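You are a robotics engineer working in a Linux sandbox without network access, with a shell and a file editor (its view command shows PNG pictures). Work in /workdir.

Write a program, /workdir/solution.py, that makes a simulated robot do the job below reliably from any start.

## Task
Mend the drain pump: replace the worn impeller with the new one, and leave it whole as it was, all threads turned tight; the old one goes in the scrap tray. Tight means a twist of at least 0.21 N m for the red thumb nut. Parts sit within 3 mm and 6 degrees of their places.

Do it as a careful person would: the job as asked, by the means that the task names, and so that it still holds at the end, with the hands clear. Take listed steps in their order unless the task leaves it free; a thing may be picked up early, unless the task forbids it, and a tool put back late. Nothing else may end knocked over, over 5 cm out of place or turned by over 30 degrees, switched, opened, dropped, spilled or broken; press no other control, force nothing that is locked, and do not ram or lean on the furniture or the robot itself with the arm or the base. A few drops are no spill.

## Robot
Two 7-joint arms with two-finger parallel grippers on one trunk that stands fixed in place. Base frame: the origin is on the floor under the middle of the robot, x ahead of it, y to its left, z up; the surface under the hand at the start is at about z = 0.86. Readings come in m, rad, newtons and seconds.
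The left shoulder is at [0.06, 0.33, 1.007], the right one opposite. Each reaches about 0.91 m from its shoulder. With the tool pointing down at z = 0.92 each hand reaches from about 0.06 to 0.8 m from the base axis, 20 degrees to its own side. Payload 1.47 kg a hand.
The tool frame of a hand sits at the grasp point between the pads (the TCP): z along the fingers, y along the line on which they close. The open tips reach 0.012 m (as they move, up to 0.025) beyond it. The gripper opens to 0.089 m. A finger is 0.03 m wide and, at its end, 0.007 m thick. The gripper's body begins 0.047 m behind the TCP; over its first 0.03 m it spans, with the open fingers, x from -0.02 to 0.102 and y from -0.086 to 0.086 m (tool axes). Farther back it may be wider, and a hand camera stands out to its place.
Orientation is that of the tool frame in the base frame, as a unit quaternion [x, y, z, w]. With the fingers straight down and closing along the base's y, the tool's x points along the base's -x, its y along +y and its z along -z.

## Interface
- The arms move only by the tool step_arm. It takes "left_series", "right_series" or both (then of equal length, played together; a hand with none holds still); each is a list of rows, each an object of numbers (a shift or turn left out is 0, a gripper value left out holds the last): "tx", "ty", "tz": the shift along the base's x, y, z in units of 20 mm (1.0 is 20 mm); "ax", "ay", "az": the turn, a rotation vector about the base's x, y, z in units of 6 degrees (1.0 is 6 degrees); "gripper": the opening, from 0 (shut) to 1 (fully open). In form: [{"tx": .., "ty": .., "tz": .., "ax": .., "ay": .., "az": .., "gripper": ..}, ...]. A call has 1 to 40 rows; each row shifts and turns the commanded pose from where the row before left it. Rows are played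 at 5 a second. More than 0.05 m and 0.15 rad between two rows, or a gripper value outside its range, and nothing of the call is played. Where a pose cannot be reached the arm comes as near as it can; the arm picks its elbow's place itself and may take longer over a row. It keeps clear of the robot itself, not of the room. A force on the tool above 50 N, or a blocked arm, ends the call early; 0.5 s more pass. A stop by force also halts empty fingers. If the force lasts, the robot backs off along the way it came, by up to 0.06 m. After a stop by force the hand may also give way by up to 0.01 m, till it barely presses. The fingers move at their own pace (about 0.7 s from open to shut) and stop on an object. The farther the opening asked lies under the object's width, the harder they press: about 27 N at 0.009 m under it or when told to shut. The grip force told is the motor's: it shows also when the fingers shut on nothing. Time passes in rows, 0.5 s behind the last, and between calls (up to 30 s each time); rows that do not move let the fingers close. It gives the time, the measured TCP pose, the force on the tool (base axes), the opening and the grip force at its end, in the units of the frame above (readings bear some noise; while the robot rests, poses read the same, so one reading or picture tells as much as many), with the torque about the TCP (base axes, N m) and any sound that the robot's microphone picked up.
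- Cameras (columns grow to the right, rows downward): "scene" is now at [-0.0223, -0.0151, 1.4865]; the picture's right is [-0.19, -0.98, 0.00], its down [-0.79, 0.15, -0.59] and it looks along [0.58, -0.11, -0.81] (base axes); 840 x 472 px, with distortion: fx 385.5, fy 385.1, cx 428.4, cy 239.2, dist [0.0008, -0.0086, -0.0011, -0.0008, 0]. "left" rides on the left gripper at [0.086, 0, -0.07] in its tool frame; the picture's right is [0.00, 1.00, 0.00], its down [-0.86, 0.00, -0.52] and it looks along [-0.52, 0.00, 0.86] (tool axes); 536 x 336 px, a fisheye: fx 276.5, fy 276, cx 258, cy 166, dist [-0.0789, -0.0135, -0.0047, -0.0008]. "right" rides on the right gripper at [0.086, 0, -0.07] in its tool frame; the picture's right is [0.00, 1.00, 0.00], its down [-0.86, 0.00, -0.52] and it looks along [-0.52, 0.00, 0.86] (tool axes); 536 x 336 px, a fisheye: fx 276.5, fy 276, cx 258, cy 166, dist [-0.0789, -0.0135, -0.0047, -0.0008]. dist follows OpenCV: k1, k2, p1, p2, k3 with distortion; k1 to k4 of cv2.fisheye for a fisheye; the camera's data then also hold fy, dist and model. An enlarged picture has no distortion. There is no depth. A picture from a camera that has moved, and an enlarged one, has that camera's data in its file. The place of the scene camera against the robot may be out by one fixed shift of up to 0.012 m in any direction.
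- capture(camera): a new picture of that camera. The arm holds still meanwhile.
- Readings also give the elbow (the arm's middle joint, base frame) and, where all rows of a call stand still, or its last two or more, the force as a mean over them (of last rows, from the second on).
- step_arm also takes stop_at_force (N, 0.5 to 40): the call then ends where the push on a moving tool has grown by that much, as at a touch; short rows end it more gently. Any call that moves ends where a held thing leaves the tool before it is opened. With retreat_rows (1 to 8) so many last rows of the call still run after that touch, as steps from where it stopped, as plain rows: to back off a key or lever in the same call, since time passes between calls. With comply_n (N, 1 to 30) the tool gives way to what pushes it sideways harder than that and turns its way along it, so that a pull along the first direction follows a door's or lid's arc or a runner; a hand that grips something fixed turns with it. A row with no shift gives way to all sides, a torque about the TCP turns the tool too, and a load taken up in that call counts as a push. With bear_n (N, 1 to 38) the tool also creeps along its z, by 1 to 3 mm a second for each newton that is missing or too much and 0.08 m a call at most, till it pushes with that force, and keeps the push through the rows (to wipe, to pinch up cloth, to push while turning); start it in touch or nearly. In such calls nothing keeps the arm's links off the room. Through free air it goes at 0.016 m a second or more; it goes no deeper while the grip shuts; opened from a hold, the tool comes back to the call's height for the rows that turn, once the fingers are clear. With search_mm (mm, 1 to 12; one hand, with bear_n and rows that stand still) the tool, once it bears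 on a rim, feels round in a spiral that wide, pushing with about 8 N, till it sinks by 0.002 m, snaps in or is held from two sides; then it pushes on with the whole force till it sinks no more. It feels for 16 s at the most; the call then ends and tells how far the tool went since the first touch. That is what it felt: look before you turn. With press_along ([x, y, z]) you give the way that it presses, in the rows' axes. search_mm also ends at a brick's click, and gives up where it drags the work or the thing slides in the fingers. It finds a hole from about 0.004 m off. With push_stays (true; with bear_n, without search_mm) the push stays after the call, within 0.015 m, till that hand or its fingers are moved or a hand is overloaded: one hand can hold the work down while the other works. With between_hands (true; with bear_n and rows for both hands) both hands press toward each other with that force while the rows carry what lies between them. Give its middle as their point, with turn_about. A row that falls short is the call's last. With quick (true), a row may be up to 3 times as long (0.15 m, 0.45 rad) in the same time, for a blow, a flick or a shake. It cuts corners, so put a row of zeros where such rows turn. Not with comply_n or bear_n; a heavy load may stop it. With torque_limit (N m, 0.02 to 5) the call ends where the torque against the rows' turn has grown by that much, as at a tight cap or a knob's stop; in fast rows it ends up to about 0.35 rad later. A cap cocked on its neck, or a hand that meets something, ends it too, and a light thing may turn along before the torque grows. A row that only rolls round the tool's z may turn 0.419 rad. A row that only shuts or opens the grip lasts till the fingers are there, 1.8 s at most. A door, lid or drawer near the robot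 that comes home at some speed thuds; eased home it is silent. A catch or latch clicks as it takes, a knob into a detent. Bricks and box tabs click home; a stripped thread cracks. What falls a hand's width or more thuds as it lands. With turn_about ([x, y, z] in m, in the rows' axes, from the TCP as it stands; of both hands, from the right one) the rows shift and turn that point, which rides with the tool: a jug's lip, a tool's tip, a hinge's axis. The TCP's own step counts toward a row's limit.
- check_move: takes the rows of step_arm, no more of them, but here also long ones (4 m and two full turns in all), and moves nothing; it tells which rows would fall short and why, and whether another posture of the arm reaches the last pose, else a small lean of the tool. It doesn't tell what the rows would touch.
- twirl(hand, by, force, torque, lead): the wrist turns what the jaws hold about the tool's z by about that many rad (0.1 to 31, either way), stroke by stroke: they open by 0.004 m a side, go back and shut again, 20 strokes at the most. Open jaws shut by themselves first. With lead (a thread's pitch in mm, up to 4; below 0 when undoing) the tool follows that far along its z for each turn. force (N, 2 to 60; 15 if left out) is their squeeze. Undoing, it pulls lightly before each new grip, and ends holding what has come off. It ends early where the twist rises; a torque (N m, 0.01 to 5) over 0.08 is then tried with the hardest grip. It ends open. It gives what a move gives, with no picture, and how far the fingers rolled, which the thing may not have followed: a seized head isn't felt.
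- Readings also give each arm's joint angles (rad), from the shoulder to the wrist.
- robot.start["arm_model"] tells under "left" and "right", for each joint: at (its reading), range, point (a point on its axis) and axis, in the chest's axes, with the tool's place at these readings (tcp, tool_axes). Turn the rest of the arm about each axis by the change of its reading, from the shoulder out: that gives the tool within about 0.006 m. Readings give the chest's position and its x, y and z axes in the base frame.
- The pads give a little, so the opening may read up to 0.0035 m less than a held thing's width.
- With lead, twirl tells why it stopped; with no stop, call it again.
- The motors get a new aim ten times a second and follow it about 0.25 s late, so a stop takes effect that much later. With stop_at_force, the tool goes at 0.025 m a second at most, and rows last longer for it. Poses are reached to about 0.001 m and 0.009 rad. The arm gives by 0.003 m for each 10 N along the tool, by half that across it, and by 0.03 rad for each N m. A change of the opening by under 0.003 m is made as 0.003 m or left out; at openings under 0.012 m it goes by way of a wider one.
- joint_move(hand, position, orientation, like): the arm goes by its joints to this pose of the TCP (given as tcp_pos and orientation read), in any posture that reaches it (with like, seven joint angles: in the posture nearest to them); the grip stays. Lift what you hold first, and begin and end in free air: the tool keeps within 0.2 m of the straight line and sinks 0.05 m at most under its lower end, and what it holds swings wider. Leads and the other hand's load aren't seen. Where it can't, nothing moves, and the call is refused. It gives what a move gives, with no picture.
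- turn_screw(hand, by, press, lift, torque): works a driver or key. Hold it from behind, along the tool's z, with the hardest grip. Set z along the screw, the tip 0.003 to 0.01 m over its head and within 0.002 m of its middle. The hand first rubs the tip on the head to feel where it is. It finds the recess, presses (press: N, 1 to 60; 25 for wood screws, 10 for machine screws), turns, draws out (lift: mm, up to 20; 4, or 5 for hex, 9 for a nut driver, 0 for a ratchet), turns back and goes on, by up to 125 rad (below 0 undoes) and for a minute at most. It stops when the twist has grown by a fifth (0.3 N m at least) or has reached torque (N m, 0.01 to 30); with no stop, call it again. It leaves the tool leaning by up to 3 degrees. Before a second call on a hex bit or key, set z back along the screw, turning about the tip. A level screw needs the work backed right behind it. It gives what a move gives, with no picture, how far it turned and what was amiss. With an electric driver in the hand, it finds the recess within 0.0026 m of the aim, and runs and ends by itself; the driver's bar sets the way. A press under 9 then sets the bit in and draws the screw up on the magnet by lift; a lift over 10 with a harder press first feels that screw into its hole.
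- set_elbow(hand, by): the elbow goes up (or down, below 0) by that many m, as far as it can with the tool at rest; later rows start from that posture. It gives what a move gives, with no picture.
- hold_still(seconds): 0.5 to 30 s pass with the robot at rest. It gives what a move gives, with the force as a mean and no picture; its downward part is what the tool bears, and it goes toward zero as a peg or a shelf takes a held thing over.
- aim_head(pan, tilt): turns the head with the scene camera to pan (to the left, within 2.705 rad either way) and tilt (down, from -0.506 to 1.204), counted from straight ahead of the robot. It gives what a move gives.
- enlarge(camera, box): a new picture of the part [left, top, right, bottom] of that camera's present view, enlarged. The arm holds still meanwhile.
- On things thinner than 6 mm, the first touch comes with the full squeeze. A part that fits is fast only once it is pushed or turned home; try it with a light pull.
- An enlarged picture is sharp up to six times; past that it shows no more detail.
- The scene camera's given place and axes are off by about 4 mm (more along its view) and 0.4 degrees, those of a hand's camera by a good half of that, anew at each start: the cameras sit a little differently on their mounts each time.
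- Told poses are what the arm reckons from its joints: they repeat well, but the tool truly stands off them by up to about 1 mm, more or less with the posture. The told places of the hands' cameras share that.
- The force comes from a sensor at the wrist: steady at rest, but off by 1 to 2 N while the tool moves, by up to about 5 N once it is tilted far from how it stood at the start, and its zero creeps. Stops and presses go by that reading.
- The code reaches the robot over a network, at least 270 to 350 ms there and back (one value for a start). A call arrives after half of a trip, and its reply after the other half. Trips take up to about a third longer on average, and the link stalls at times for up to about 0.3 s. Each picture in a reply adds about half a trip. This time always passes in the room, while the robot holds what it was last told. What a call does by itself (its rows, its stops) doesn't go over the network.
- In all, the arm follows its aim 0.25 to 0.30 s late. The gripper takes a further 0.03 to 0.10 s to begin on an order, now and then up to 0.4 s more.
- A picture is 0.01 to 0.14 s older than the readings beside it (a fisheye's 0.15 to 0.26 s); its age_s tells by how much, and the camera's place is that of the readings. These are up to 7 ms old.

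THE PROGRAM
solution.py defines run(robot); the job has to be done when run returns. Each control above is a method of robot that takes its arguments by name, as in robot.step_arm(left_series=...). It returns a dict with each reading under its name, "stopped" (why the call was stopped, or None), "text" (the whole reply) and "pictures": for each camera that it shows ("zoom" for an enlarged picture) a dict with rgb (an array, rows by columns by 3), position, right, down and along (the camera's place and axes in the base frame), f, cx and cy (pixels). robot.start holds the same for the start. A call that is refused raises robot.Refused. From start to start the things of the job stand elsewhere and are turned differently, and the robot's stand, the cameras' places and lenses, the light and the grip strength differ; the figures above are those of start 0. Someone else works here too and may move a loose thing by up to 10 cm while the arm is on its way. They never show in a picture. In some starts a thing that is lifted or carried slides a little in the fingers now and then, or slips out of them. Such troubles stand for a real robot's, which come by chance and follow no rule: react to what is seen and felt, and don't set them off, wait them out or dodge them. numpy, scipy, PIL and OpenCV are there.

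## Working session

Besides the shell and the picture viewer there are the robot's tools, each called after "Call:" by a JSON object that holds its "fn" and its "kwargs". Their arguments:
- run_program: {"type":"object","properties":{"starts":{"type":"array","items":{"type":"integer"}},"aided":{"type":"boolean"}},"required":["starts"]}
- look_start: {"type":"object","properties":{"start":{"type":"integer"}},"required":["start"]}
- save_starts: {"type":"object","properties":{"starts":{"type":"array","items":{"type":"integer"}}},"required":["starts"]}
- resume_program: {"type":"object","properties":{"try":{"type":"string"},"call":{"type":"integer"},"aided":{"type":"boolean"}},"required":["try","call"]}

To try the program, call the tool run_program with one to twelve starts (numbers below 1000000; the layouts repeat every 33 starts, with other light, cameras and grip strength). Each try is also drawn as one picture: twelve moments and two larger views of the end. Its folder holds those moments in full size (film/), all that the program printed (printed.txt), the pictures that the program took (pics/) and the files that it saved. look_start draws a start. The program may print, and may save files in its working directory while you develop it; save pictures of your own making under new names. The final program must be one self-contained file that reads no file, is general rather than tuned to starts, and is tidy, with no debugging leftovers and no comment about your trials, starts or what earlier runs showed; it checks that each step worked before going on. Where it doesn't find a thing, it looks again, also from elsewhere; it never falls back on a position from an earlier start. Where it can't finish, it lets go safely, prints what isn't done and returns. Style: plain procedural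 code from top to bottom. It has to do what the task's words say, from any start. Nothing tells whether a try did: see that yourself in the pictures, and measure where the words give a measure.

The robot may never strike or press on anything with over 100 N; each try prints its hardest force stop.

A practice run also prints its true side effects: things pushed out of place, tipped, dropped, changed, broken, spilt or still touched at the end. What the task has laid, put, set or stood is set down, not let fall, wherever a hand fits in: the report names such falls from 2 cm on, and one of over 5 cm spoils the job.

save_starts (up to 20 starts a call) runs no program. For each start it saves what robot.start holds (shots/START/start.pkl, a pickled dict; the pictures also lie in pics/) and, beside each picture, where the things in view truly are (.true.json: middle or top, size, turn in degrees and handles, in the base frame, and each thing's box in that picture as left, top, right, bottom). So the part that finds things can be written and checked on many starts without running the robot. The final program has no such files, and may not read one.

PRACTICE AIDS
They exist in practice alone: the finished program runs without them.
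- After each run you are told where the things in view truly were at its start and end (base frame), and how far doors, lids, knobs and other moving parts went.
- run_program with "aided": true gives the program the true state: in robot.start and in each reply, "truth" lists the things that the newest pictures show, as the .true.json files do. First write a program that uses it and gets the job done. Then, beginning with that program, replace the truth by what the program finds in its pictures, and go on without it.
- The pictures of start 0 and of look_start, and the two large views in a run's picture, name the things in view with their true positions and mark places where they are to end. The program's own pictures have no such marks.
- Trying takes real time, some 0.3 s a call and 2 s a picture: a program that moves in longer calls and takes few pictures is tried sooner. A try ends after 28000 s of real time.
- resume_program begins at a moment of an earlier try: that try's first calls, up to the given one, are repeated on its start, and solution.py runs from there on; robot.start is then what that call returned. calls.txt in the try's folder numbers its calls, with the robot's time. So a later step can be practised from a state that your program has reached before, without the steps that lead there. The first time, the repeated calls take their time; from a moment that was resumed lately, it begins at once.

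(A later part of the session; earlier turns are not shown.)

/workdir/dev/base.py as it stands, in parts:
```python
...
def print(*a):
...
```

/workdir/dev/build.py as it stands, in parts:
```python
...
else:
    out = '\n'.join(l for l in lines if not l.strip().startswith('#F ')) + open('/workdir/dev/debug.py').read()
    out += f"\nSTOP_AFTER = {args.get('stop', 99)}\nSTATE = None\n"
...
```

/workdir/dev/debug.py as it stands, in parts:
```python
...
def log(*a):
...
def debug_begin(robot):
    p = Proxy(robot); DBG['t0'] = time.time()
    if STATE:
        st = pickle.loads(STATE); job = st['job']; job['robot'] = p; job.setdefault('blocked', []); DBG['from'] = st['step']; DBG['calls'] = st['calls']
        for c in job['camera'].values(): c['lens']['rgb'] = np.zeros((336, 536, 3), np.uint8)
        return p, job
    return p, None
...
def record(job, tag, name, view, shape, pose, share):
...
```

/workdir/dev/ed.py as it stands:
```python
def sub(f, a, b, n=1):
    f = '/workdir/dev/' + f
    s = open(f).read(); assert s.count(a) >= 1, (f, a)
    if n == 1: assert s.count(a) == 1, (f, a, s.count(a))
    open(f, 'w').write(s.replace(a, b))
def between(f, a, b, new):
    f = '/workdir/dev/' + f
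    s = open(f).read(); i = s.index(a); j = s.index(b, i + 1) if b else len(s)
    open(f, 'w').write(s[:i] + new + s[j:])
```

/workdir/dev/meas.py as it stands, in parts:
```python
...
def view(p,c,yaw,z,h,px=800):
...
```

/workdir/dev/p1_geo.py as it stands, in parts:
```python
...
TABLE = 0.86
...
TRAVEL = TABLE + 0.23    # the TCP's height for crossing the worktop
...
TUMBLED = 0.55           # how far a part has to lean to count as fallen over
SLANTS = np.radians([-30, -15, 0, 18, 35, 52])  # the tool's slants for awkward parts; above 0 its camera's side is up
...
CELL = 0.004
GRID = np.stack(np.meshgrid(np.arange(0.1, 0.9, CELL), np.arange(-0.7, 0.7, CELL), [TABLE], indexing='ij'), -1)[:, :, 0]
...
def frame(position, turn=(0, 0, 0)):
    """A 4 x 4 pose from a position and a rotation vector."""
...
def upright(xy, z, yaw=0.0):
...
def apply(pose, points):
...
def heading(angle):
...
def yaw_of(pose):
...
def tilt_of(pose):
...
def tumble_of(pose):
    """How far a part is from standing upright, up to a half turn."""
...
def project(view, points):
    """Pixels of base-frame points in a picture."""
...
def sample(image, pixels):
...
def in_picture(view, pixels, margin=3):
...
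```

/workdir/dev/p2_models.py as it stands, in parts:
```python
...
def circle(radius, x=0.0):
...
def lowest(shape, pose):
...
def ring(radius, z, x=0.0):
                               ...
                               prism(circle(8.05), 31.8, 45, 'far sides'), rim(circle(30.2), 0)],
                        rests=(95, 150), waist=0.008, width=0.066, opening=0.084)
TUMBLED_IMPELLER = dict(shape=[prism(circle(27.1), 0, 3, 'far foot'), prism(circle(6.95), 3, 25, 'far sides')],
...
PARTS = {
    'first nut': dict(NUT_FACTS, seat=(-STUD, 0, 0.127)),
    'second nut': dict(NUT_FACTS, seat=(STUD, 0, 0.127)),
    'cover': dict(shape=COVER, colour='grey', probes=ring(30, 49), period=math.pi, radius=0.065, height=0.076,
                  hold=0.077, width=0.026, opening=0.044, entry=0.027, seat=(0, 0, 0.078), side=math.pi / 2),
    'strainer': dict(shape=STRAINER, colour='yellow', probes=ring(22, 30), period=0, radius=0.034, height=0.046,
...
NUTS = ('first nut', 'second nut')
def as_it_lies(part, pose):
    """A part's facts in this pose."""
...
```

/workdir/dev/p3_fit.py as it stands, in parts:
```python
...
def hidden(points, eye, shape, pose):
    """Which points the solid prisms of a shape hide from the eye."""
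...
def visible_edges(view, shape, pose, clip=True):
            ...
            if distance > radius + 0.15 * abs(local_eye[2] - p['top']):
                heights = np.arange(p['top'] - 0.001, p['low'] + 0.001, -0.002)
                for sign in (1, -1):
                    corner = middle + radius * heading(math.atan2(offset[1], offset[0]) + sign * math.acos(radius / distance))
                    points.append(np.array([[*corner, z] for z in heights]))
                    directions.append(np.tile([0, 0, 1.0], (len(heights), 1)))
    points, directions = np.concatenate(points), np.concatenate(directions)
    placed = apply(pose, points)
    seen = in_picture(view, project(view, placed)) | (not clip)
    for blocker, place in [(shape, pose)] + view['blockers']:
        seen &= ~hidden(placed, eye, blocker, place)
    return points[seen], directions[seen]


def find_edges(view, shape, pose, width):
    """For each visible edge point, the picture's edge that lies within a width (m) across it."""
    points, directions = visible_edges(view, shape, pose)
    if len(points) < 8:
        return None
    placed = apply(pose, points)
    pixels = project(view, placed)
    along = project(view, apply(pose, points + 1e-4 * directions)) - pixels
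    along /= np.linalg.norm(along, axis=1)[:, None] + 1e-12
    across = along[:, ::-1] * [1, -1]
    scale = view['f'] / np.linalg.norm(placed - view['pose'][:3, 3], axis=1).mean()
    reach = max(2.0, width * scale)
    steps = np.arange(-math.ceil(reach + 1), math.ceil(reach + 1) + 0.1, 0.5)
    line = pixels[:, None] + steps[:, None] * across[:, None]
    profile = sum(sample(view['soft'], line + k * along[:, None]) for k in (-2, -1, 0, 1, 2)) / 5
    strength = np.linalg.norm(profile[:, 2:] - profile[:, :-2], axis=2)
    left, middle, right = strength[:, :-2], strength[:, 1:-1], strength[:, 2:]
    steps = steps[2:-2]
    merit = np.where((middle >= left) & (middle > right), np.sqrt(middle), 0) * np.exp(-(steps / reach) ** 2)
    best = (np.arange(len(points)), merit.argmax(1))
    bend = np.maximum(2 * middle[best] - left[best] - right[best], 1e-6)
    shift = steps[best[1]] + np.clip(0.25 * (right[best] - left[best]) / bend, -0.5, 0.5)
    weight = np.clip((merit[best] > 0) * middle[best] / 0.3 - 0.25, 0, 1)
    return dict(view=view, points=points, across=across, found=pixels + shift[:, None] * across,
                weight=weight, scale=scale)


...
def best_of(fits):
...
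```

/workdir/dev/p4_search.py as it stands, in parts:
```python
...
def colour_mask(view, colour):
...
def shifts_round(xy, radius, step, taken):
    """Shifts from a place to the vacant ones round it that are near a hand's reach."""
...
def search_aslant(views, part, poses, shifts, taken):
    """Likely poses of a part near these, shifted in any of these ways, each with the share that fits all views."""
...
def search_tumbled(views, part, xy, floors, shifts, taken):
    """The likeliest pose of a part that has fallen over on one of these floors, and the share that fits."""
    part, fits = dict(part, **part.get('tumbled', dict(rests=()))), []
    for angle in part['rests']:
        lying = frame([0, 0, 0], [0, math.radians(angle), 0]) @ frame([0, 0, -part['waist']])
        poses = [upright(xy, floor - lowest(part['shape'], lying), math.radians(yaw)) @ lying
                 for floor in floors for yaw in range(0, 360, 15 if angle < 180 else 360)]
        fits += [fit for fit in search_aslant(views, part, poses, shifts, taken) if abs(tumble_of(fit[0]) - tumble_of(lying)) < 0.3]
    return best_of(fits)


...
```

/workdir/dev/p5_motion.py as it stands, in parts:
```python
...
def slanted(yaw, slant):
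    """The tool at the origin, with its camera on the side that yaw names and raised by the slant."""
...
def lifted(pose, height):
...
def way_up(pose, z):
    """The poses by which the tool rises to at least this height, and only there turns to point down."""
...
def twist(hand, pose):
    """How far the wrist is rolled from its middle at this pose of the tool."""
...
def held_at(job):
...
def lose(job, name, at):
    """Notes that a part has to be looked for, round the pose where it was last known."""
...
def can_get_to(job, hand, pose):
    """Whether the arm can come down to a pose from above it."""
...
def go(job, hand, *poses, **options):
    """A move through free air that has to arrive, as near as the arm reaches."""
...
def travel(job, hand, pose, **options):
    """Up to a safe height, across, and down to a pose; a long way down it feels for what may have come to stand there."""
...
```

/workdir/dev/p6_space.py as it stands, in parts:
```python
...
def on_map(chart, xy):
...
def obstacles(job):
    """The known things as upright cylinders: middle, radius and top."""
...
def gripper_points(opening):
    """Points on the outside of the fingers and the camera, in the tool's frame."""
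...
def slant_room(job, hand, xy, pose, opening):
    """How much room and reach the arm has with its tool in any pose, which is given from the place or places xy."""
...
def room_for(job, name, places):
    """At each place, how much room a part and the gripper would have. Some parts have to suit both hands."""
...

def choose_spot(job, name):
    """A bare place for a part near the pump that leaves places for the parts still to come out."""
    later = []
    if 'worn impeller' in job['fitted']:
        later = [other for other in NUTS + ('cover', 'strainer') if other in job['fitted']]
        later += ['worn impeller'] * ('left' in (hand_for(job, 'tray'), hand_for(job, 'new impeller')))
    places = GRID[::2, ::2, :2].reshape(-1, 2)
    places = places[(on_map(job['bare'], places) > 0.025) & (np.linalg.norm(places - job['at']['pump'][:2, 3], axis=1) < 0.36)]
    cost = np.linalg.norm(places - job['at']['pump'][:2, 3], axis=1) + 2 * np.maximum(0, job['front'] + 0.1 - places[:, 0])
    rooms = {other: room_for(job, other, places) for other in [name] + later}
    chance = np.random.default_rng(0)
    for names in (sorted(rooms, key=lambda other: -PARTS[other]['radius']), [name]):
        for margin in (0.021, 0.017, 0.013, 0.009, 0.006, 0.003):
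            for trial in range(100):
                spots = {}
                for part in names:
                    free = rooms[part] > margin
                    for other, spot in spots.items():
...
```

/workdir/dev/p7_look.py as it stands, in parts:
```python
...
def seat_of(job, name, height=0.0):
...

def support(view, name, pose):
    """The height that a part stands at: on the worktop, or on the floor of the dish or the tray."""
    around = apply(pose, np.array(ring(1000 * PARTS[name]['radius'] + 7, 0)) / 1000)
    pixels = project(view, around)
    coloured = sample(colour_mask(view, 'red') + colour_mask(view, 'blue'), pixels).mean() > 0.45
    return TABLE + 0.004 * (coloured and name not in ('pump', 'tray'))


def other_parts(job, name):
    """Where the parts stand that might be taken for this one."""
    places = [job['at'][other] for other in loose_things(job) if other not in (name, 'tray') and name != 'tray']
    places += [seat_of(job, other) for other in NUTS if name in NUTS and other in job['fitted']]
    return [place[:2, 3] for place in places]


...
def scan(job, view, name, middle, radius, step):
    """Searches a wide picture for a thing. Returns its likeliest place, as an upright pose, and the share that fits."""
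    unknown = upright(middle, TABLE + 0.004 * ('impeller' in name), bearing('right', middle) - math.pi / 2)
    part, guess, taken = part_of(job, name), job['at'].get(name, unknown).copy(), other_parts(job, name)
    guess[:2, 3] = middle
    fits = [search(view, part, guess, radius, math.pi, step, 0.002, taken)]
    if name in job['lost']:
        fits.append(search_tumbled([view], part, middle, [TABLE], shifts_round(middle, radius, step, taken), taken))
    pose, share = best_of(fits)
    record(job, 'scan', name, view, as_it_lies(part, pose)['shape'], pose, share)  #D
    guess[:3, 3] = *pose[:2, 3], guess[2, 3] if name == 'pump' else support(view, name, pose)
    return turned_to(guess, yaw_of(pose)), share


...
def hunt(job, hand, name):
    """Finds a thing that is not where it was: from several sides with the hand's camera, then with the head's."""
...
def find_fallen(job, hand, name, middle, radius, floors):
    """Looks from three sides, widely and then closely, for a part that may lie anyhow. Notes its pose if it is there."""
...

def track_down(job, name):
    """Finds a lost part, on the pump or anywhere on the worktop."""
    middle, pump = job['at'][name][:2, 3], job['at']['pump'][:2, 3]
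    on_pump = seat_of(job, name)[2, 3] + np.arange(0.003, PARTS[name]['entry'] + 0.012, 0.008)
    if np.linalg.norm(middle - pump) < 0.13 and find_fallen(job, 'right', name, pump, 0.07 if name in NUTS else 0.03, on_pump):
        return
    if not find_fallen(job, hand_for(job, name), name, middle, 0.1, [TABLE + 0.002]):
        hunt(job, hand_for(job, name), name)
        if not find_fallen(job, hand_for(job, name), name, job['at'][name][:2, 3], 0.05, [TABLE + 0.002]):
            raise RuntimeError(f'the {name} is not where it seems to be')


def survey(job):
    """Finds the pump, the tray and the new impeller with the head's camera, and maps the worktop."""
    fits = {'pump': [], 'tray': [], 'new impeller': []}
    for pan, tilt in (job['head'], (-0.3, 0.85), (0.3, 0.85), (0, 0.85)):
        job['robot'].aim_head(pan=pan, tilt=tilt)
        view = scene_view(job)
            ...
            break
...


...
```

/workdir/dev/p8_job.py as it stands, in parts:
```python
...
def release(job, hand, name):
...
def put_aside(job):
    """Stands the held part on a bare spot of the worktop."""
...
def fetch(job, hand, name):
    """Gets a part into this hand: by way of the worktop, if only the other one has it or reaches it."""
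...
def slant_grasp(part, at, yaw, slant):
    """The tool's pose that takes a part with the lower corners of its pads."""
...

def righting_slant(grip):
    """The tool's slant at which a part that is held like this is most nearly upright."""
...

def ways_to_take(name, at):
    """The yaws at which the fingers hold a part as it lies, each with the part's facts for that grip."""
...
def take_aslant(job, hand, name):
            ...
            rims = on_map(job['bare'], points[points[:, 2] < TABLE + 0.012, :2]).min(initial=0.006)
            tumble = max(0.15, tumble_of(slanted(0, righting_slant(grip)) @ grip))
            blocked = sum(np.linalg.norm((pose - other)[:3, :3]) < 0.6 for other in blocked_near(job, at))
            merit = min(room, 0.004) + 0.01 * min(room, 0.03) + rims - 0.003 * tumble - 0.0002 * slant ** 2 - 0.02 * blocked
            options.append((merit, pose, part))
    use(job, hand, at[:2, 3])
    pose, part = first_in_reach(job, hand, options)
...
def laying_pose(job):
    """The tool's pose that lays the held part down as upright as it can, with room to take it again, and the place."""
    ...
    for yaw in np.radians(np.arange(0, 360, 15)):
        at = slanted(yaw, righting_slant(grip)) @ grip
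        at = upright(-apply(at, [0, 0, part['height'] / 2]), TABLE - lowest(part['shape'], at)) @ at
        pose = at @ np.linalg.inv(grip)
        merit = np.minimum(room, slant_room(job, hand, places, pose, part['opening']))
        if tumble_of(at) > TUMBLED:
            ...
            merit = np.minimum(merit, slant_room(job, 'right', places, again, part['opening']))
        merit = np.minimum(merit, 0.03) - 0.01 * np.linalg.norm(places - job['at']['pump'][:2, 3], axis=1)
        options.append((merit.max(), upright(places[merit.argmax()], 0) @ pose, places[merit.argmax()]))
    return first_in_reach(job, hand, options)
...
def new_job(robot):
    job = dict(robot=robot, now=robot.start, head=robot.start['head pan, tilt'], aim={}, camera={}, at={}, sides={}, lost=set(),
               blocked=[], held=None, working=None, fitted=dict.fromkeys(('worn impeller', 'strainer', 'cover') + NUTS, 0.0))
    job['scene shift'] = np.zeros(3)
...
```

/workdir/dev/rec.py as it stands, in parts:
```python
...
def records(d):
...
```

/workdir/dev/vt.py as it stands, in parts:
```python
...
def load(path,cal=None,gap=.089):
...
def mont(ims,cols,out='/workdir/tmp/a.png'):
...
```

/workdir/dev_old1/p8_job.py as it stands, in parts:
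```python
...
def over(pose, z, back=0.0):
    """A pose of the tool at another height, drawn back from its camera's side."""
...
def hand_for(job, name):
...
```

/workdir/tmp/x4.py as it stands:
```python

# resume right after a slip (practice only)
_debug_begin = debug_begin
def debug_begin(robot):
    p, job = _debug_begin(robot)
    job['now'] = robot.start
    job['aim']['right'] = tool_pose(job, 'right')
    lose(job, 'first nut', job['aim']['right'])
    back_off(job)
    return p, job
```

Call:
{"fn": "resume_program", "kwargs": {"try": "038_start284", "call": 326, "aided": true}}

```text
start 284: the program ran to its end; ended at 1195 s after 159 calls; force stops 0; side effects: none; picture: runs/040_start284/film.png
truly, at the start (base frame, m): drain pump motor middle [0.367, -0.077, 0.934], turned -132.0 degrees; new impeller middle [0.346, 0.117, 0.877], turned 107.0 degrees; pump cover middle [0.359, -0.07, 0.976], turned -132.0 degrees; red thumb nut middle [0.403, -0.038, 0.995], turned -132.0 degrees; red thumb nut middle [0.332, -0.117, 0.995], turned -132.0 degrees; drain scrap top [0.485, 0.11, 0.864], turned 90.0 degrees; spares dish middle [0.346, 0.117, 0.866], turned 107.0 degrees; scrap tray middle [0.485, 0.11, 0.866], turned 90.0 degrees; silver bangle middle [0.6, 0.14, 0.864], turned 90.0 degrees; folded glasses middle [0.6, 0.28, 0.881], turned -100.0 degrees; button back middle [0.579, 0.029, 0.862], turned 90.0 degrees; button back middle [0.568, -0.016, 0.862], turned 90.0 degrees; cloth button shell middle [0.638, 0.048, 0.862], turned 90.0 degrees; cloth button shell middle [0.622, 0.002, 0.862], turned 90.0 degrees; button back middle [0.597, -0.049, 0.862], turned 90.0 degrees; button back middle [0.576, -0.106, 0.862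], turned 90.0 degrees
truly, at the end (base frame, m): drain pump motor middle [0.368, -0.077, 0.934], turned -132.0 degrees; pump cover middle [0.36, -0.07, 0.976], turned -132.0 degrees; red thumb nut middle [0.903, 0.007, 0.868], turned -42.0 degrees; red thumb nut middle [0.532, -0.188, 0.868], turned 163.0 degrees; worn impeller middle [0.486, 0.109, 0.877], turned 158.0 degrees; drain scrap top [0.485, 0.11, 0.864], turned 90.0 degrees; pump leaflet middle [0.386, -0.581, 0.993], turned -96.0 degrees; ironing press dial middle [0.519, 0.61, 0.893], turned to 0.0 degrees (shut 0.0, open 150.0)
truly, parts that move: button press ram slides from 0 (shut) to 92 (open) mm: -0 at the start, -0 to -0 on the way, -0 at the end; ironing press dial turns from 0 (shut) to 150 (open) degrees: 0 at the start, 0 to 0 on the way, 0 at the end; ultrasonic cleaner start button slides from 0 (shut) to 3 (open) mm: -0 at the start, -0 to -0 on the way, -0 at the end; ultrasonic cleaner lid turns from 0 (shut) to 100 (open) degrees: -0 at the start, -0 to -0 on the way, -0 at the end
screw on the first nut: the first nut is not where it seems to be
screw on the first nut: the first nut is not where it seems to be
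screw on the first nut: the first nut is not where it seems to be
screw on the first nut: the first nut is not where it seems to be
screw on the first nut: the first nut is not where it seems to be
screw on the first nut: the first nut is not where it seems to be
screw on the first nut: the first nut is not where it seems to be
screw on the first nut: the first nut is not where it seems to be
Not done: screw on the first nut; screw on the second nut; tighten the nuts
```

```bash
cd /workdir; cat > dev/lg.sh <<'EOF'
#!/bin/bash
# lg.sh run : log without the moves, one line for each three views
grep -v '^  \[' /workdir/runs/$1/log.txt | awk '{k=$0; sub(/<[0-9]+>/,"",k); if(k!=p) print; p=k}' | sed 's/ dyaw=[-0-9.]*//; s/, /,/g' | cut -c1-${2:-150}
EOF
chmod +x dev/lg.sh; dev/lg.sh 040_start284 | head -70
```

```text
===== step 9 screw on the first nut calls=318 t=717.5 wall=8
  <1> fallen first nut share=0.45 at=[407.2,-7.0,1025.4] yaw=1.3 tilt=79.8 err=[-116.9,181.0,158.8] truetilt=0
DROP fits 0.34 0.45 80
  <4> fallen first nut share=0.29 at=[462.3,26.4,880.7] yaw=41.1 tilt=42.5 err=[-70.3,219.7,18.6] truetilt=0
DROP fits 0.29 0.29 42
  <7> scan first nut share=0.77 at=[451.8,69.4,854.2] yaw=-178.6 tilt=89.4 err=[-88.2,257.2,-13.8] truetilt=0
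  <8> fallen first nut share=0.41 at=[420.2,101.9,867.8] yaw=-171.4 tilt=100.3 err=[-103.9,290.4,-1.6] truetilt=0
DROP fits 0.35 0.41 100
!!!!! TROUBLE screw on the first nut the first nut is not where it seems to be ['recover:1562','track_down:1084']
  <11> fallen first nut share=0.50 at=[460.1,105.9,873.4] yaw=-180.0 tilt=83.1 err=[-79.8,294.1,6.4] truetilt=0
DROP fits 0.4 0.5 83
  <14> scan first nut share=0.66 at=[543.6,140.8,870.4] yaw=-0.1 tilt=95.9 err=[3.6,328.8,1.6] truetilt=0
  <15> scan first nut share=0.81 at=[548.5,28.9,741.1] yaw=-90.2 tilt=94.9 err=[16.3,224.9,-127.6] truetilt=0
  <16> fallen first nut share=0.42 at=[533.5,65.2,856.1] yaw=-9.9 tilt=97.7 err=[-6.3,254.4,-13.0] truetilt=0
DROP fits 0.24 0.42 98
!!!!! TROUBLE screw on the first nut the first nut is not where it seems to be ['recover:1562','track_down:1084']
  <19> fallen first nut share=0.45 at=[538.4,60.9,854.7] yaw=149.0 tilt=83.4 err=[-0.4,253.0,-12.4] truetilt=0
DROP fits 0.36 0.45 83
  <22> scan first nut share=0.76 at=[528.7,178.9,786.2] yaw=177.1 tilt=81.7 err=[-11.2,366.4,-80.7] truetilt=0
  <23> fallen first nut share=0.47 at=[552.3,143.3,856.2] yaw=-0.1 tilt=91.9 err=[12.3,331.2,-12.1] truetilt=0
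DROP fits 0.2 0.47 92
!!!!! TROUBLE screw on the first nut the first nut is not where it seems to be ['recover:1562','track_down:1084']
  <26> fallen first nut share=0.45 at=[544.2,144.2,903.9] yaw=0.5 tilt=95.7 err=[4.2,332.1,35.1] truetilt=0
DROP fits 0.28 0.45 96
  <29> scan first nut share=0.73 at=[482.0,173.6,845.1] yaw=80.7 tilt=90.3 err=[-51.0,353.6,-23.0] truetilt=0
  <30> scan first nut share=0.85 at=[544.8,111.1,862.4] yaw=-168.5 tilt=89.2 err=[5.0,297.3,-5.5] truetilt=0
  <31> fallen first nut share=0.56 at=[551.7,94.4,856.4] yaw=0.5 tilt=90.2 err=[11.7,282.4,-11.6] truetilt=0
DROP fits 0.22 0.56 90
  <34> fallen first nut share=0.48 at=[551.7,74.4,851.6] yaw=179.0 tilt=88.9 err=[11.7,262.3,-16.3] truetilt=0
DROP fits 0.19 0.48 89
!!!!! TROUBLE screw on the first nut the first nut is not where it seems to be ['recover:1562','track_down:1084']
  <37> fallen first nut share=0.45 at=[546.1,129.8,811.1] yaw=-179.8 tilt=86.7 err=[6.1,318.0,-56.4] truetilt=0
DROP fits 0.34 0.45 87
  <40> scan first nut share=0.72 at=[531.2,168.7,793.9] yaw=-162.8 tilt=81.3 err=[-8.8,357.0,-72.9] truetilt=0
  <41> scan first nut share=0.90 at=[543.0,67.1,832.7] yaw=1.2 tilt=93.3 err=[3.0,255.0,-35.8] truetilt=0
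  <42> fallen first nut share=0.44 at=[542.2,114.8,903.6] yaw=-0.9 tilt=99.0 err=[2.3,302.7,34.3] truetilt=0
DROP fits 0.33 0.44 99
!!!!! TROUBLE screw on the first nut the first nut is not where it seems to be ['recover:1562','track_down:1084']
  <45> fallen first nut share=0.44 at=[542.1,113.2,902.8] yaw=-1.2 tilt=98.7 err=[2.2,301.0,33.6] truetilt=0
DROP fits 0.33 0.44 99
  <48> scan first nut share=0.86 at=[454.3,44.7,731.4] yaw=89.1 tilt=87.1 err=[-77.6,240.7,-136.2] truetilt=0
  <49> fallen first nut share=0.37 at=[458.3,50.6,862.4] yaw=90.0 tilt=80.1 err=[-73.8,246.5,-4.3] truetilt=0
DROP fits 0.27 0.37 80
!!!!! TROUBLE screw on the first nut the first nut is not where it seems to be ['recover:1562','track_down:1084']
  <52> fallen first nut share=0.35 at=[460.7,103.3,876.6] yaw=91.7 tilt=19.2 err=[-70.9,288.7,16.2] truetilt=0
DROP fits 0.35 0.4 19
  <55> scan first nut share=0.88 at=[466.1,26.5,697.6] yaw=-91.7 tilt=97.1 err=[-65.6,222.5,-171.4] truetilt=0
  <56> fallen first nut share=0.38 at=[447.6,62.9,862.2] yaw=-92.8 tilt=12.4 err=[-82.8,251.5,2.0] truetilt=0
DROP fits 0.38 0.4 12
!!!!! TROUBLE screw on the first nut the first nut is not where it seems to be ['recover:1562','track_down:1084']
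  <59> fallen first nut share=0.50 at=[492.0,99.7,858.9] yaw=134.0 tilt=95.1 err=[-34.3,282.1,-9.8] truetilt=0
DROP fits 0.35 0.5 95
  <62> scan first nut share=0.77 at=[545.1,123.8,860.0] yaw=-0.8 tilt=95.5 err=[5.2,312.4,-8.8] truetilt=0
  <63> fallen first nut share=0.51 at=[551.4,154.0,857.8] yaw=-2.6 tilt=90.1 err=[11.4,341.8,-10.2] truetilt=0
DROP fits 0.22 0.51 90
!!!!! TROUBLE screw on the first nut the first nut is not where it seems to be ['recover:1562','track_down:1084']
===== end calls=475 t=1194.7 wall=1093
```

```bash
cd /workdir/dev; python - <<'EOF'
from ed import *
sub('p3_fit.py', """    seen = in_picture(view, project(view, placed)) | (not clip)
    for blocker, place in [(shape, pose)] + view['blockers']:
        seen &= ~hidden(placed, eye, blocker, place)
""", """    pixels = project(view, placed)
    seen = in_picture(view, pixels) | (not clip)
    for blocker, place in [(shape, pose)] + view['blockers']:
        seen &= ~hidden(placed, eye, blocker, place)
    if tilt_of(pose) > TUMBLED:  # rims that are seen edge on fall together, and must not count twice
        cells = np.round(pixels[seen] * np.linalg.norm(local_eye) / view['f'] / 0.0016)
        seen = np.flatnonzero(seen)[np.unique(cells, axis=0, return_index=True)[1]]
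""")
sub('p4_search.py', """        fits += [fit for fit in search_aslant(views, part, poses, shifts, taken) if abs(tumble_of(fit[0]) - tumble_of(lying)) < 0.3]
    return best_of(fits)
""", """        fits += [fit for fit in search_aslant(views, part, poses, shifts, taken) if abs(tumble_of(fit[0]) - tumble_of(lying)) < 0.3]
    return best_of(fit for fit in fits if floors[0] - 0.008 < lowest(part['shape'], fit[0]) < floors[-1] + 0.012)
""")
EOF
cd /workdir; cat > tmp/u4.py <<'EOF'
import sys; sys.path.insert(0,'/workdir/dev')
from rec import *
import time
from multiprocessing import Pool
def work(r):
    part=PARTS[r['name']]; v=r['view']; t0=time.time()
    scene=v['rgb'].shape[1]>600
    xy=np.array([.5,0]) if scene else v['tool'][:2,3]
    taken=[np.array([.532,-.188])] if 'nut' in r['name'] else ()
    p,s=search_tumbled([v],part,xy,[TABLE],shifts_round(xy,.45 if scene else .2,.004 if scene else .003,taken),taken)
    return f"{r['run']} {r['n']} {'scene' if scene else ''} {s:.2f} {np.round(apply(p,[0,0,part['height']/2]),3)} {math.degrees(tumble_of(p)):.0f} {time.time()-t0:.0f}s"
R=[r for r in records('040_start284') if r['tag']=='scan']+[r for r in records('038_start284') if r['tag']=='scan' and 56<r['n']<70]+[r for r in records('030_start157') if r['tag']=='scan' and 54<r['n']<63]
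with Pool(2) as P:
    for l in P.imap(work,R): print(l,flush=True)
EOF
OMP_NUM_THREADS=1 python tmp/u4.py
```

```text
040_start284 7  0.76 [0.448 0.06  0.879] 38 1s
040_start284 14  0.65 [0.44  0.067 0.875] 94 1s
040_start284 15  0.52 [0.446 0.141 0.867] 84 1s
040_start284 22  0.31 [0.456 0.062 0.863] 166 1s
040_start284 29  0.65 [0.508 0.111 0.871] 99 1s
040_start284 30  0.40 [0.449 0.164 0.872] 59 1s
040_start284 40  0.57 [0.54  0.129 0.877] 82 1s
040_start284 41  0.78 [0.536 0.127 0.882] 86 1s
040_start284 48  0.67 [0.511 0.107 0.868] 92 1s
040_start284 55  0.84 [0.534 0.125 0.884] 97 1s
040_start284 62  0.45 [0.452 0.068 0.878] 46 1s
038_start284 57  0.00 [0.    0.    0.008] 0 1s
038_start284 58  0.90 [0.517 0.03  0.876] 92 1s
038_start284 59  0.83 [0.522 0.031 0.877] 87 1s
038_start284 60  0.65 [0.518 0.033 0.882] 83 1s
038_start284 61  0.70 [0.519 0.032 0.874] 94 1s
038_start284 62 scene 0.69 [0.489 0.173 0.874] 96 2s
038_start284 64  0.76 [0.517 0.032 0.877] 95 1s
038_start284 65  0.82 [0.515 0.032 0.884] 88 1s
038_start284 66  0.87 [0.519 0.03  0.882] 83 1s
038_start284 67  0.71 [0.439 0.07  0.883] 96 1s
038_start284 68  0.75 [0.523 0.035 0.874] 52 1s
038_start284 69 scene 0.53 [ 0.664 -0.385  0.865] 168 2s
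030_start157 55  0.64 [ 0.373 -0.046  0.903] 95 1s
030_start157 56  0.82 [ 0.55  -0.137  0.884] 147 1s
030_start157 57  0.30 [ 0.371 -0.045  0.902] 99 1s
030_start157 58  0.45 [ 0.526 -0.116  0.888] 97 1s
030_start157 59  0.72 [ 0.557 -0.128  0.889] 150 1s
030_start157 60 scene 0.89 [ 0.557 -0.14   0.879] 147 2s
030_start157 62  0.93 [ 0.553 -0.137  0.881] 151 1s
```

```bash
cd /workdir/dev; python - <<'EOF'
from ed import *
between('p7_look.py', 'def support', 'def other_parts', '''def colour_round(view, name, pose, colour):
    """The share of a ring round a part that has this colour."""
    around = pose[:3, 3] + np.array(ring(1000 * PARTS[name]['radius'] + 7, 0)) / 1000
    return sample(colour_mask(view, colour), project(view, around)).mean()


def support(view, name, pose):
    """The height that a part stands at: on the worktop, or on the floor of the dish or the tray."""
    coloured = colour_round(view, name, pose, 'red') + colour_round(view, name, pose, 'blue') > 0.45
    return TABLE + 0.004 * (coloured and name not in ('pump', 'tray'))


''')
sub('p7_look.py', '''    """Where the parts stand that might be taken for this one."""''', '''    """Where the things stand that might be taken for this part, or have been."""''')
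sub('p7_look.py', "    return [place[:2, 3] for place in places]", "    return [place[:2, 3] for place in places + job['mistaken']]")
sub('p7_look.py', '''        fits.append(search_tumbled([view], part, middle, [TABLE], shifts_round(middle, radius, step, taken), taken))
    pose, share = best_of(fits)
    record(job, 'scan', name, view, as_it_lies(part, pose)['shape'], pose, share)  #D
''', '''        pose, share = search_tumbled([view], part, middle, [TABLE], shifts_round(middle, radius, step, taken), taken)
        record(job, 'scan', name, view, as_it_lies(part, pose)['shape'], pose, share)  #D
        pose = frame(apply(pose, [0, 0, part['height'] / 2]))
        fits.append((pose, share - 0.25 * colour_round(view, name, pose, 'red')))  # the tray's rim looks like a nut's
    pose, share = best_of(fits)
    record(job, 'scan', name, view, part['shape'], pose, share)  #D
''')
between('p7_look.py', 'def track_down', 'def survey', '''def track_down(job, name):
    """Finds a lost part, on the pump or anywhere on the worktop."""
    last, pump = job['at'][name], job['at']['pump'][:2, 3]
    on_pump = seat_of(job, name)[2, 3] + np.arange(0.003, PARTS[name]['entry'] + 0.012, 0.008)
    near_pump = np.linalg.norm(last[:2, 3] - pump) < 0.13
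    if not (near_pump and find_fallen(job, 'right', name, pump, 0.07 if name in NUTS else 0.03, on_pump)
            or find_fallen(job, hand_for(job, name), name, last[:2, 3], 0.1, [TABLE + 0.002])):
        hunt(job, hand_for(job, name), name)
        if not find_fallen(job, hand_for(job, name), name, job['at'][name][:2, 3], 0.06, [TABLE + 0.002]):
            job['mistaken'].append(job['at'][name])
            job['at'][name] = last
            raise RuntimeError(f'the {name} is not where it seems to be')
    job['mistaken'].clear()


''')
sub('p8_job.py', "blocked=[], held=None,", "blocked=[], mistaken=[], held=None,")
sub('debug.py', "job.setdefault('blocked', []);", "job.setdefault('blocked', []); job.setdefault('mistaken', []);")
EOF
cd ..; sed 's/NAME/second nut/' tmp/x4.tpl > tmp/x4.py; python dev/build.py state=runs/038_start267/state10.pkl stop=10 extra=tmp/x4.py; grep -n "held thing left" runs/038_start267/log.txt runs/030_start157/log.txt | cut -c1-120
```

```text
resume at call 413
1910 lines
runs/038_start267/log.txt:355:  [312] t=682 r n=13 p=[529.7, -214.5, 1105.8] yaw=25.4 e=[0.0, 0.0, 0.0] F=[0.7, -0.2, -1
runs/038_start267/log.txt:478:  [424] t=930 r n=16 p=[523.5, -20.3, 1031.6] yaw=13.7 e=[0.0, 0.0, 0.0] F=[0.2, 0.6, -0.8
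runs/030_start157/log.txt:366:  [326] t=698 r n=13 p=[329.2, -79.3, 1090.6] yaw=57.0 e=[0.0, 0.0, 0.0] F=[-0.4, 0.1, 0.4
```

Call:
{"fn": "resume_program", "kwargs": {"try": "038_start267", "call": 426, "aided": true}}

```text
start 267: the program ran to its end; ended at 1210 s after 110 calls; force stops 0; side effects: none; picture: runs/041_start267/film.png
truly, at the start (base frame, m): drain pump motor middle [0.392, -0.143, 0.934], turned -98.0 degrees; new impeller middle [0.35, 0.062, 0.877], turned 84.0 degrees; pump cover middle [0.382, -0.142, 0.976], turned -98.0 degrees; red thumb nut middle [0.4, -0.091, 0.995], turned -98.0 degrees; red thumb nut middle [0.385, -0.196, 0.995], turned -98.0 degrees; drain scrap top [0.485, 0.16, 0.864], turned 90.0 degrees; spares dish middle [0.35, 0.062, 0.866], turned 84.0 degrees; scrap tray middle [0.485, 0.16, 0.866], turned 90.0 degrees; button back middle [0.568, 0.034, 0.862], turned 90.0 degrees; button back middle [0.579, 0.079, 0.862], turned 90.0 degrees; button back middle [0.597, 0.001, 0.862], turned 90.0 degrees; button back middle [0.576, -0.056, 0.862], turned 90.0 degrees; cloth button shell middle [0.622, 0.052, 0.862], turned 90.0 degrees; silver bangle middle [0.6, 0.19, 0.864], turned 90.0 degrees; cloth button shell middle [0.638, 0.098, 0.862], turned 90.0 degrees; cloth button shell middle [0.631, -0.033, 0.862], turned 90.0 degrees
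truly, at the end (base frame, m): drain pump motor middle [0.392, -0.143, 0.934], turned -98.0 degrees; new impeller middle [0.392, -0.142, 0.943], turned 80.0 degrees; pump cover middle [0.381, -0.141, 0.976], turned -98.0 degrees; red thumb nut middle [0.399, -0.09, 0.995], turned -53.0 degrees; red thumb nut middle [0.385, -0.195, 0.995], turned -131.0 degrees; worn impeller middle [0.485, 0.16, 0.877], turned 169.0 degrees; drain scrap top [0.485, 0.16, 0.864], turned 90.0 degrees; pump leaflet middle [0.386, -0.511, 0.993], turned -90.0 degrees
truly, parts that move: button press ram slides from 0 (shut) to 92 (open) mm: -0 at the start, -0 to -0 on the way, -0 at the end; bobbin winder power switch turns from 0 (shut) to 50 (open) degrees: -0 at the start, -0 to -0 on the way, -0 at the end; ultrasonic cleaner start button slides from 0 (shut) to 3 (open) mm: -0 at the start, -0 to -0 on the way, -0 at the end
```

```bash
cd /workdir; dev/lg.sh 041_start267 | head -60
```

```text
===== step 10 screw on the second nut calls=415 t=937.9 wall=3
  <1> fallen second nut share=0.98 at=[486.6,31.9,876.1] yaw=180.0 tilt=179.7 err=[0.6,-1.2,0.1] truetilt=180
DROP fits 0.77 0.98 180
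  <4> fallen second nut share=0.95 at=[486.4,31.9,875.9] yaw=180.0 tilt=179.7 err=[0.4,-1.1,-0.1] truetilt=180
DROP fits 0.81 0.95 180
arm room second nut 0.099
option 0.0051 [0.484 0.032 0.891] twist 125 slant -30
option 0.0044 [0.27 0.2  0.88] twist -68 slant 52
check right hand would fall short: row 15,16,17 (row 15: the arm would meet the other arm; short by 0.047 m and 0.0 rad; no clear posture reaches the 
option 0.0044 [0.314 0.2   0.88 ] twist 116 slant 52
check right hand would fall short: row 7,8,9 (row 7: the arm is stretched; short by 0.003 m and 0.087 rad; another posture of the arm reaches the last
option 0.0031 [0.271 0.146 0.88 ] twist -51 slant 52
bare 0.036 0.034 0.028
laid second nut [0.2842 0.1502 0.8832] 98 7.5
  <7> fallen second nut share=0.89 at=[267.4,147.1,860.4] yaw=76.1 tilt=0.6 err=[0.5,-1.0,0.4] truetilt=0
DROP fits 0.89 0.58 1
  <10> fallen second nut share=0.98 at=[267.5,147.2,860.1] yaw=76.1 tilt=0.3 err=[0.5,-0.9,0.1] truetilt=0
DROP fits 0.98 0.64 0
arm room second nut 0.112
  <13> glance pump share=0.85 at=[392.0,-142.9,859.9] yaw=-98.2 tilt=0.2 err=[0.2,0.0,-0.1] truetilt=0
  <14> hold second nut share=0.73 at=[381.1,-228.0,1064.0] yaw=96.9 tilt=0.9 err=[-0.8,-3.0,-2.0] truetilt=0
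  <15> slid second nut share=1.00 at=[381.4,-226.3,1066.2] yaw=96.9 tilt=0.9 err=[-0.5,-1.2,0.2] truetilt=0
lowered second nut 0 6.0
  <16> glance pump share=0.72 at=[391.1,-143.3,859.5] yaw=-97.9 tilt=0.2 err=[-0.7,-0.4,-0.5] truetilt=0
  <17> inspect second nut share=0.82 at=[384.2,-196.0,986.8] yaw=-97.9 tilt=0.1 err=[-0.8,-1.0,-0.2] truetilt=0
height second nut -0.2
===== end calls=523 t=1209.6 wall=494
```

```bash
cd /workdir; cat > tmp/u5.py <<'EOF'
import sys; sys.path.insert(0,'/workdir/dev')
from rec import *
import vt, time
def load_job(f):
    j=pickle.load(open(f,'rb'))['job']
    for k in ('bare','tall','clutter'): j[k]=j[k].astype(float)
    j['blocked']=[]; j['mistaken']=[]; return j
if __name__=='__main__':
  vt.first_in_reach=lambda job,hand,options: sorted(options,key=lambda o:-o[0])
  ims=[]
  for f in sorted(glob.glob('/workdir/runs/03[128]_*/state9.pkl')):
    j=load_job(f); name='first nut'; at=frame([0,0,TABLE+.016],[math.pi,0,0]); part=as_it_lies(PARTS[name],at)
    j['held']=dict(hand='right',name=name,part=part,grip=np.linalg.inv(slant_grasp(part,at,0,SLANTS[-1]))@at); j['working']='right'
    t0=time.time(); o=laying_pose(j)
    print(f.split('/')[-2],[(round(m*1000,1),np.round(xy,2).tolist(),round(math.degrees(twist('right',p)))) for m,p,xy in o[:9:4]],round(time.time()-t0,1))
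    im=np.zeros(j['bare'].shape+(3,),np.uint8); im[j['bare']>0]=(120,170,200); im[j['clutter']==0]=(90,90,90); im[j['tall']==0]=(0,0,160)
    px=lambda xy:tuple(int(v) for v in ((np.array(xy)-GRID[0,0,:2])/CELL)[::-1])
    for m,r,t in obstacles(j): cv2.circle(im,px(m),int(r/CELL),(255,255,255),1)
    for m,p,xy in o[:3]: cv2.line(im,px(xy),px(xy-.2*heading(yaw_of(p))),(0,255,0),1); cv2.circle(im,px(xy),3,(0,255,0),-1)
    ims.append(im[::-1,::-1].copy())
  mont(ims[-12:],4)
EOF
python tmp/u5.py
```

```text
031_start198 [(np.float64(16.8), [0.45, 0.1], -62), (np.float64(10.9), [0.26, 0.22], -99), (np.float64(8.4), [0.26, 0.22], 63)] 2.9
031_start200 [(np.float64(21.9), [0.4, -0.03], 32), (np.float64(10.4), [0.39, -0.06], -112), (np.float64(4.7), [0.39, -0.0], 58)] 2.3
031_start202 [(np.float64(26.7), [0.32, 0.14], -30), (np.float64(26.3), [0.27, 0.15], 8), (np.float64(24.8), [0.27, 0.14], 127)] 2.8
031_start206 [(np.float64(18.3), [0.35, 0.03], 9), (np.float64(6.5), [0.56, -0.0], -62), (np.float64(0.3), [0.45, 0.03], -56)] 2.5
031_start210 [(np.float64(28.3), [0.36, -0.11], 38), (np.float64(24.4), [0.36, 0.15], 90), (np.float64(20.6), [0.36, 0.15], 75)] 2.7
031_start212 [(np.float64(20.0), [0.26, 0.21], 108), (np.float64(11.4), [0.4, 0.02], -59), (np.float64(7.4), [0.47, 0.03], -69)] 2.7
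031_start216 [(np.float64(10.5), [0.34, 0.04], 7), (np.float64(0.2), [0.34, 0.06], -23), (np.float64(-1.8), [0.33, 0.08], -55)] 2.4
031_start218 [(np.float64(17.6), [0.47, -0.21], -1), (np.float64(7.2), [0.52, -0.12], 20), (np.float64(2.5), [0.52, -0.09], 31)] 2.8
031_start221 [(np.float64(19.9), [0.3, -0.0], -22), (np.float64(11.6), [0.35, 0.01], -4), (np.float64(8.2), [0.29, 0.02], 3)] 2.9
031_start223 [(np.float64(27.9), [0.44, -0.24], 31), (np.float64(27.3), [0.38, -0.33], 71), (np.float64(27.1), [0.35, -0.35], 106)] 3.8
031_start225 [(np.float64(22.2), [0.26, -0.08], -124), (np.float64(16.1), [0.27, -0.04], 34), (np.float64(14.4), [0.26, 0.2], 78)] 2.6
032_start216 [(np.float64(10.5), [0.34, 0.04], 7), (np.float64(0.2), [0.34, 0.06], -23), (np.float64(-1.8), [0.33, 0.08], -55)] 2.5
032_start221 [(np.float64(20.3), [0.3, -0.0], -22), (np.float64(11.0), [0.32, 0.01], -8), (np.float64(8.2), [0.29, 0.02], 3)] 2.8
032_start232 [(np.float64(11.5), [0.45, 0.12], -62), (np.float64(-1.3), [0.33, 0.09], -27), (np.float64(-16.2), [0.33, 0.12], 1)] 2.2
032_start246 [(np.float64(18.4), [0.4, -0.03], 32), (np.float64(6.4), [0.39, -0.08], -110), (np.float64(3.9), [0.39, -0.09], -79)] 2.4
032_start247 [(np.float64(18.2), [0.3, 0.03], 4), (np.float64(6.3), [0.29, 0.02], -11), (np.float64(1.2), [0.52, -0.0], -34)] 2.6
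032_start248 [(np.float64(18.5), [0.35, 0.12], 3), (np.float64(6.4), [0.34, 0.1], -12), (np.float64(3.1), [0.44, -0.12], 1)] 2.5
032_start253 [(np.float64(27.4), [0.27, 0.03], 29), (np.float64(21.1), [0.3, 0.03], 4), (np.float64(16.6), [0.26, 0.12], 112)] 3.1
032_start257 [(np.float64(26.7), [0.35, 0.14], -42), (np.float64(26.2), [0.27, 0.18], -111), (np.float64(22.4), [0.27, 0.16], -21)] 2.8
032_start259 [(np.float64(27.2), [0.32, -0.18], -101), (np.float64(23.2), [0.32, 0.18], -61), (np.float64(20.7), [0.32, 0.15], 116)] 3.2
032_start260 [(np.float64(11.8), [0.3, 0.08], 1), (np.float64(6.3), [0.29, 0.07], -29), (np.float64(2.4), [0.52, 0.04], -53)] 2.8
032_start263 [(np.float64(25.5), [0.32, 0.03], 5), (np.float64(12.1), [0.36, 0.13], -26), (np.float64(8.3), [0.3, 0.2], 53)] 2.8
038_start252 [(np.float64(10.5), [0.58, -0.06], -70), (np.float64(5.6), [0.39, -0.03], -12), (np.float64(0.3), [0.48, -0.02], -50)] 2.4
038_start267 [(np.float64(10.1), [0.48, 0.02], -53), (np.float64(9.4), [0.47, 0.01], -24), (np.float64(5.7), [0.3, 0.16], -18)] 2.6
038_start269 [(np.float64(13.3), [0.35, 0.03], 9), (np.float64(3.2), [0.35, 0.04], -21), (np.float64(-5.4), [0.33, -0.09], -99)] 2.4
038_start271 [(np.float64(13.6), [0.35, 0.03], 9), (np.float64(2.4), [0.35, 0.04], -21), (np.float64(-3.9), [0.34, -0.09], -128)] 2.3
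038_start273 [(np.float64(12.5), [0.47, -0.12], 3), (np.float64(0.3), [0.51, 0.01], 22), (np.float64(-3.4), [0.39, 0.1], -66)] 2.8
038_start275 [(np.float64(28.4), [0.27, -0.06], 50), (np.float64(28.0), [0.27, -0.15], -82), (np.float64(19.9), [0.3, -0.15], -49)] 2.9
038_start277 [(np.float64(8.8), [0.34, 0.04], 7), (np.float64(0.5), [0.29, 0.07], -118), (np.float64(-3.2), [0.29, 0.07], -102)] 2.2
038_start283 [(np.float64(16.1), [0.4, 0.09], 23), (np.float64(8.5), [0.4, 0.09], -124), (np.float64(3.8), [0.39, 0.14], -83)] 2.2
038_start284 [(np.float64(17.6), [0.47, -0.21], -1), (np.float64(6.3), [0.53, -0.11], 19), (np.float64(1.6), [0.5, -0.0], -80)] 2.8
038_start288 [(np.float64(18.2), [0.36, 0.12], 19), (np.float64(6.0), [0.34, 0.1], -41), (np.float64(1.2), [0.34, 0.16], -74)] 2.2
038_start294 [(np.float64(22.0), [0.32, -0.03], 24), (np.float64(15.4), [0.3, 0.2], 83), (np.float64(13.3), [0.3, -0.06], -31)] 2.5
038_start295 [(np.float64(-1.7), [0.53, 0.04], -82), (np.float64(-5.4), [0.33, 0.04], -9), (np.float64(-7.9), [0.33, 0.06], 19)] 2.4
```

View /workdir/tmp/a.png

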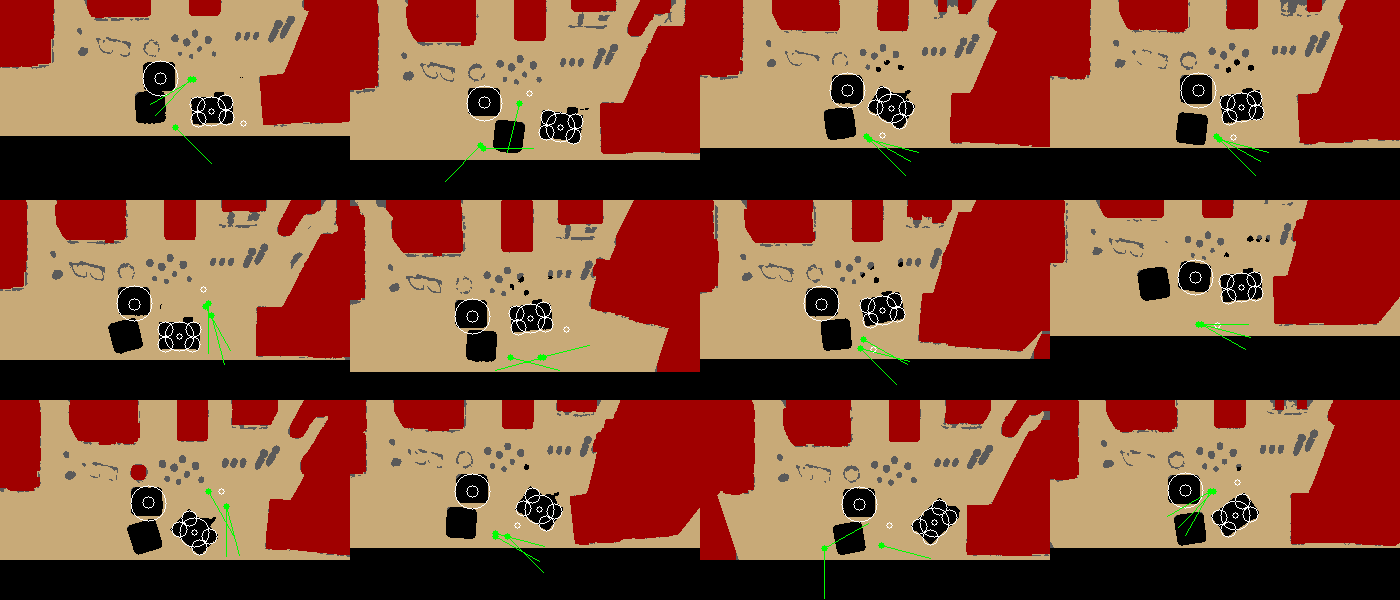

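```bash
cd /workdir/dev; python - <<'EOF'
from ed import *
between('p8_job.py', 'def righting_slant', 'def ways_to_take', '''def righting_pose(part, grip):
    """The tool's pose that lays a held part on the worktop at the origin, as nearly upright as its slant allows."""
    pose = slanted(0, min(SLANTS, key=lambda slant: tumble_of(slanted(0, slant) @ grip) + 0.1 * abs(slant)))
    low = min(lowest(part['shape'], pose @ grip), apply(pose, gripper_points(0))[:, 2].min())
    return upright(-apply(pose @ grip, [0, 0, part['height'] / 2]), TABLE - low) @ pose


''')
sub('p8_job.py', '''            tumble = max(0.15, tumble_of(slanted(0, righting_slant(grip)) @ grip))
''', '''            laid = righting_pose(part, grip) @ grip
            flaws = 0.003 * max(0.15, tumble_of(laid)) + 0.1 * (lowest(part['shape'], laid) - TABLE) + 0.0002 * slant ** 2
''')
sub('p8_job.py', '''            merit = min(room, 0.004) + 0.01 * min(room, 0.03) + rims - 0.003 * tumble - 0.0002 * slant ** 2 - 0.02 * blocked
            options.append((merit, pose, part))
''', '''            options.append((min(room, 0.004) + 0.01 * min(room, 0.03) + rims - flaws - 0.02 * blocked, pose, part))
''')
sub('p8_job.py', '''        at = slanted(yaw, righting_slant(grip)) @ grip
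        at = upright(-apply(at, [0, 0, part['height'] / 2]), TABLE - lowest(part['shape'], at)) @ at
        pose = at @ np.linalg.inv(grip)
''', '''        pose = upright([0, 0], 0, yaw) @ righting_pose(part, grip)
        at = pose @ grip
''')
sub('p8_job.py', "0.01 * np.linalg.norm(places - job['at']['pump'][:2, 3], axis=1)\n        options", "0.03 * remoteness(job, places)\n        options")
sub('p6_space.py', "    cost = np.linalg.norm(places - job['at']['pump'][:2, 3], axis=1) + 2 * np.maximum(0, job['front'] + 0.1 - places[:, 0])\n", "    cost = remoteness(job, places)\n")
sub('p6_space.py', "def choose_spot(job, name):", '''def remoteness(job, places):
    """How far places are from the pump; those near the worktop's front edge count as farther."""
    return np.linalg.norm(places - job['at']['pump'][:2, 3], axis=1) + 2 * np.maximum(0, job['front'] + 0.1 - places[:, 0])


def choose_spot(job, name):''')
sub('p2_models.py', "rests=(95, 150), waist=0.008", "rests=(95, 150), waist=0.014")
EOF
cat > ../tmp/x5.py <<'EOF'

# tumbling practice (practice only): after a part is put aside, it is let fall aslant and has to be righted
def tumble(job, name, rng):
    fetch(job, 'right', name)
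    places = GRID[::3, ::3, :2].reshape(-1, 2); places = places[on_map(job['bare'], places) > 0.015]
    places = places[(np.linalg.norm(places - job['at']['pump'][:2, 3], axis=1) < 0.25) & (room_for(job, name, places) > -0.005) & (places[:, 0] > job['front'] + 0.08)]
    for _ in range(400):
        xy = places[rng.integers(len(places))]
        ang = rng.choice([45, 75, 85] if name in NUTS else [80, 88])
        pose = frame([0, 0, TABLE + (0.035 if ang < 60 else 0.075)]) @ slanted(rng.uniform(0, 6.28), math.radians(ang))
        if slant_room(job, 'right', xy, lifted(pose, 0.03), 0.04) > -0.003 and (ang < 60 or apply(pose, [0, 0, -0.2])[0] + xy[0] < job['front'] + 0.3) and can_get_to(job, 'right', upright(xy, 0.03 * (ang > 60)) @ pose): break
    else:
        log('DROP no place'); return put_aside(job)
    pose = upright(xy, 0.03 * (ang > 60)) @ pose
    travel(job, 'right', over(pose, TRAVEL)); travel(job, 'right', pose)
    log(f'DROP[{name},{ang}]')
    at = held_at(job); release(job, 'right', name); lose(job, name, at)
    go(job, 'right', *way_up(job['aim']['right'], TRAVEL))
_attempt = attempt
RNG = []
def attempt(job, title, step, *a):
    ok = _attempt(job, title, step, *a)
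    if not RNG: RNG.append(np.random.default_rng(int(abs(job['at']['pump'][0, 3]) * 1e7)))
    names = {'take off the first nut': ['first nut'] * 3, 'find the things': ['new impeller'] * 2, 'take off the strainer': ['strainer'] * 2 + ['second nut']}.get(title, [])
    for name in names:
        ok = ok and _attempt(job, 'tumble', tumble, name, RNG[0]) and _attempt(job, 'right ' + name, remove, name)
    return ok
EOF
cd ..; python dev/build.py stop=4 extra=tmp/x5.py
```

```text
1931 lines
```

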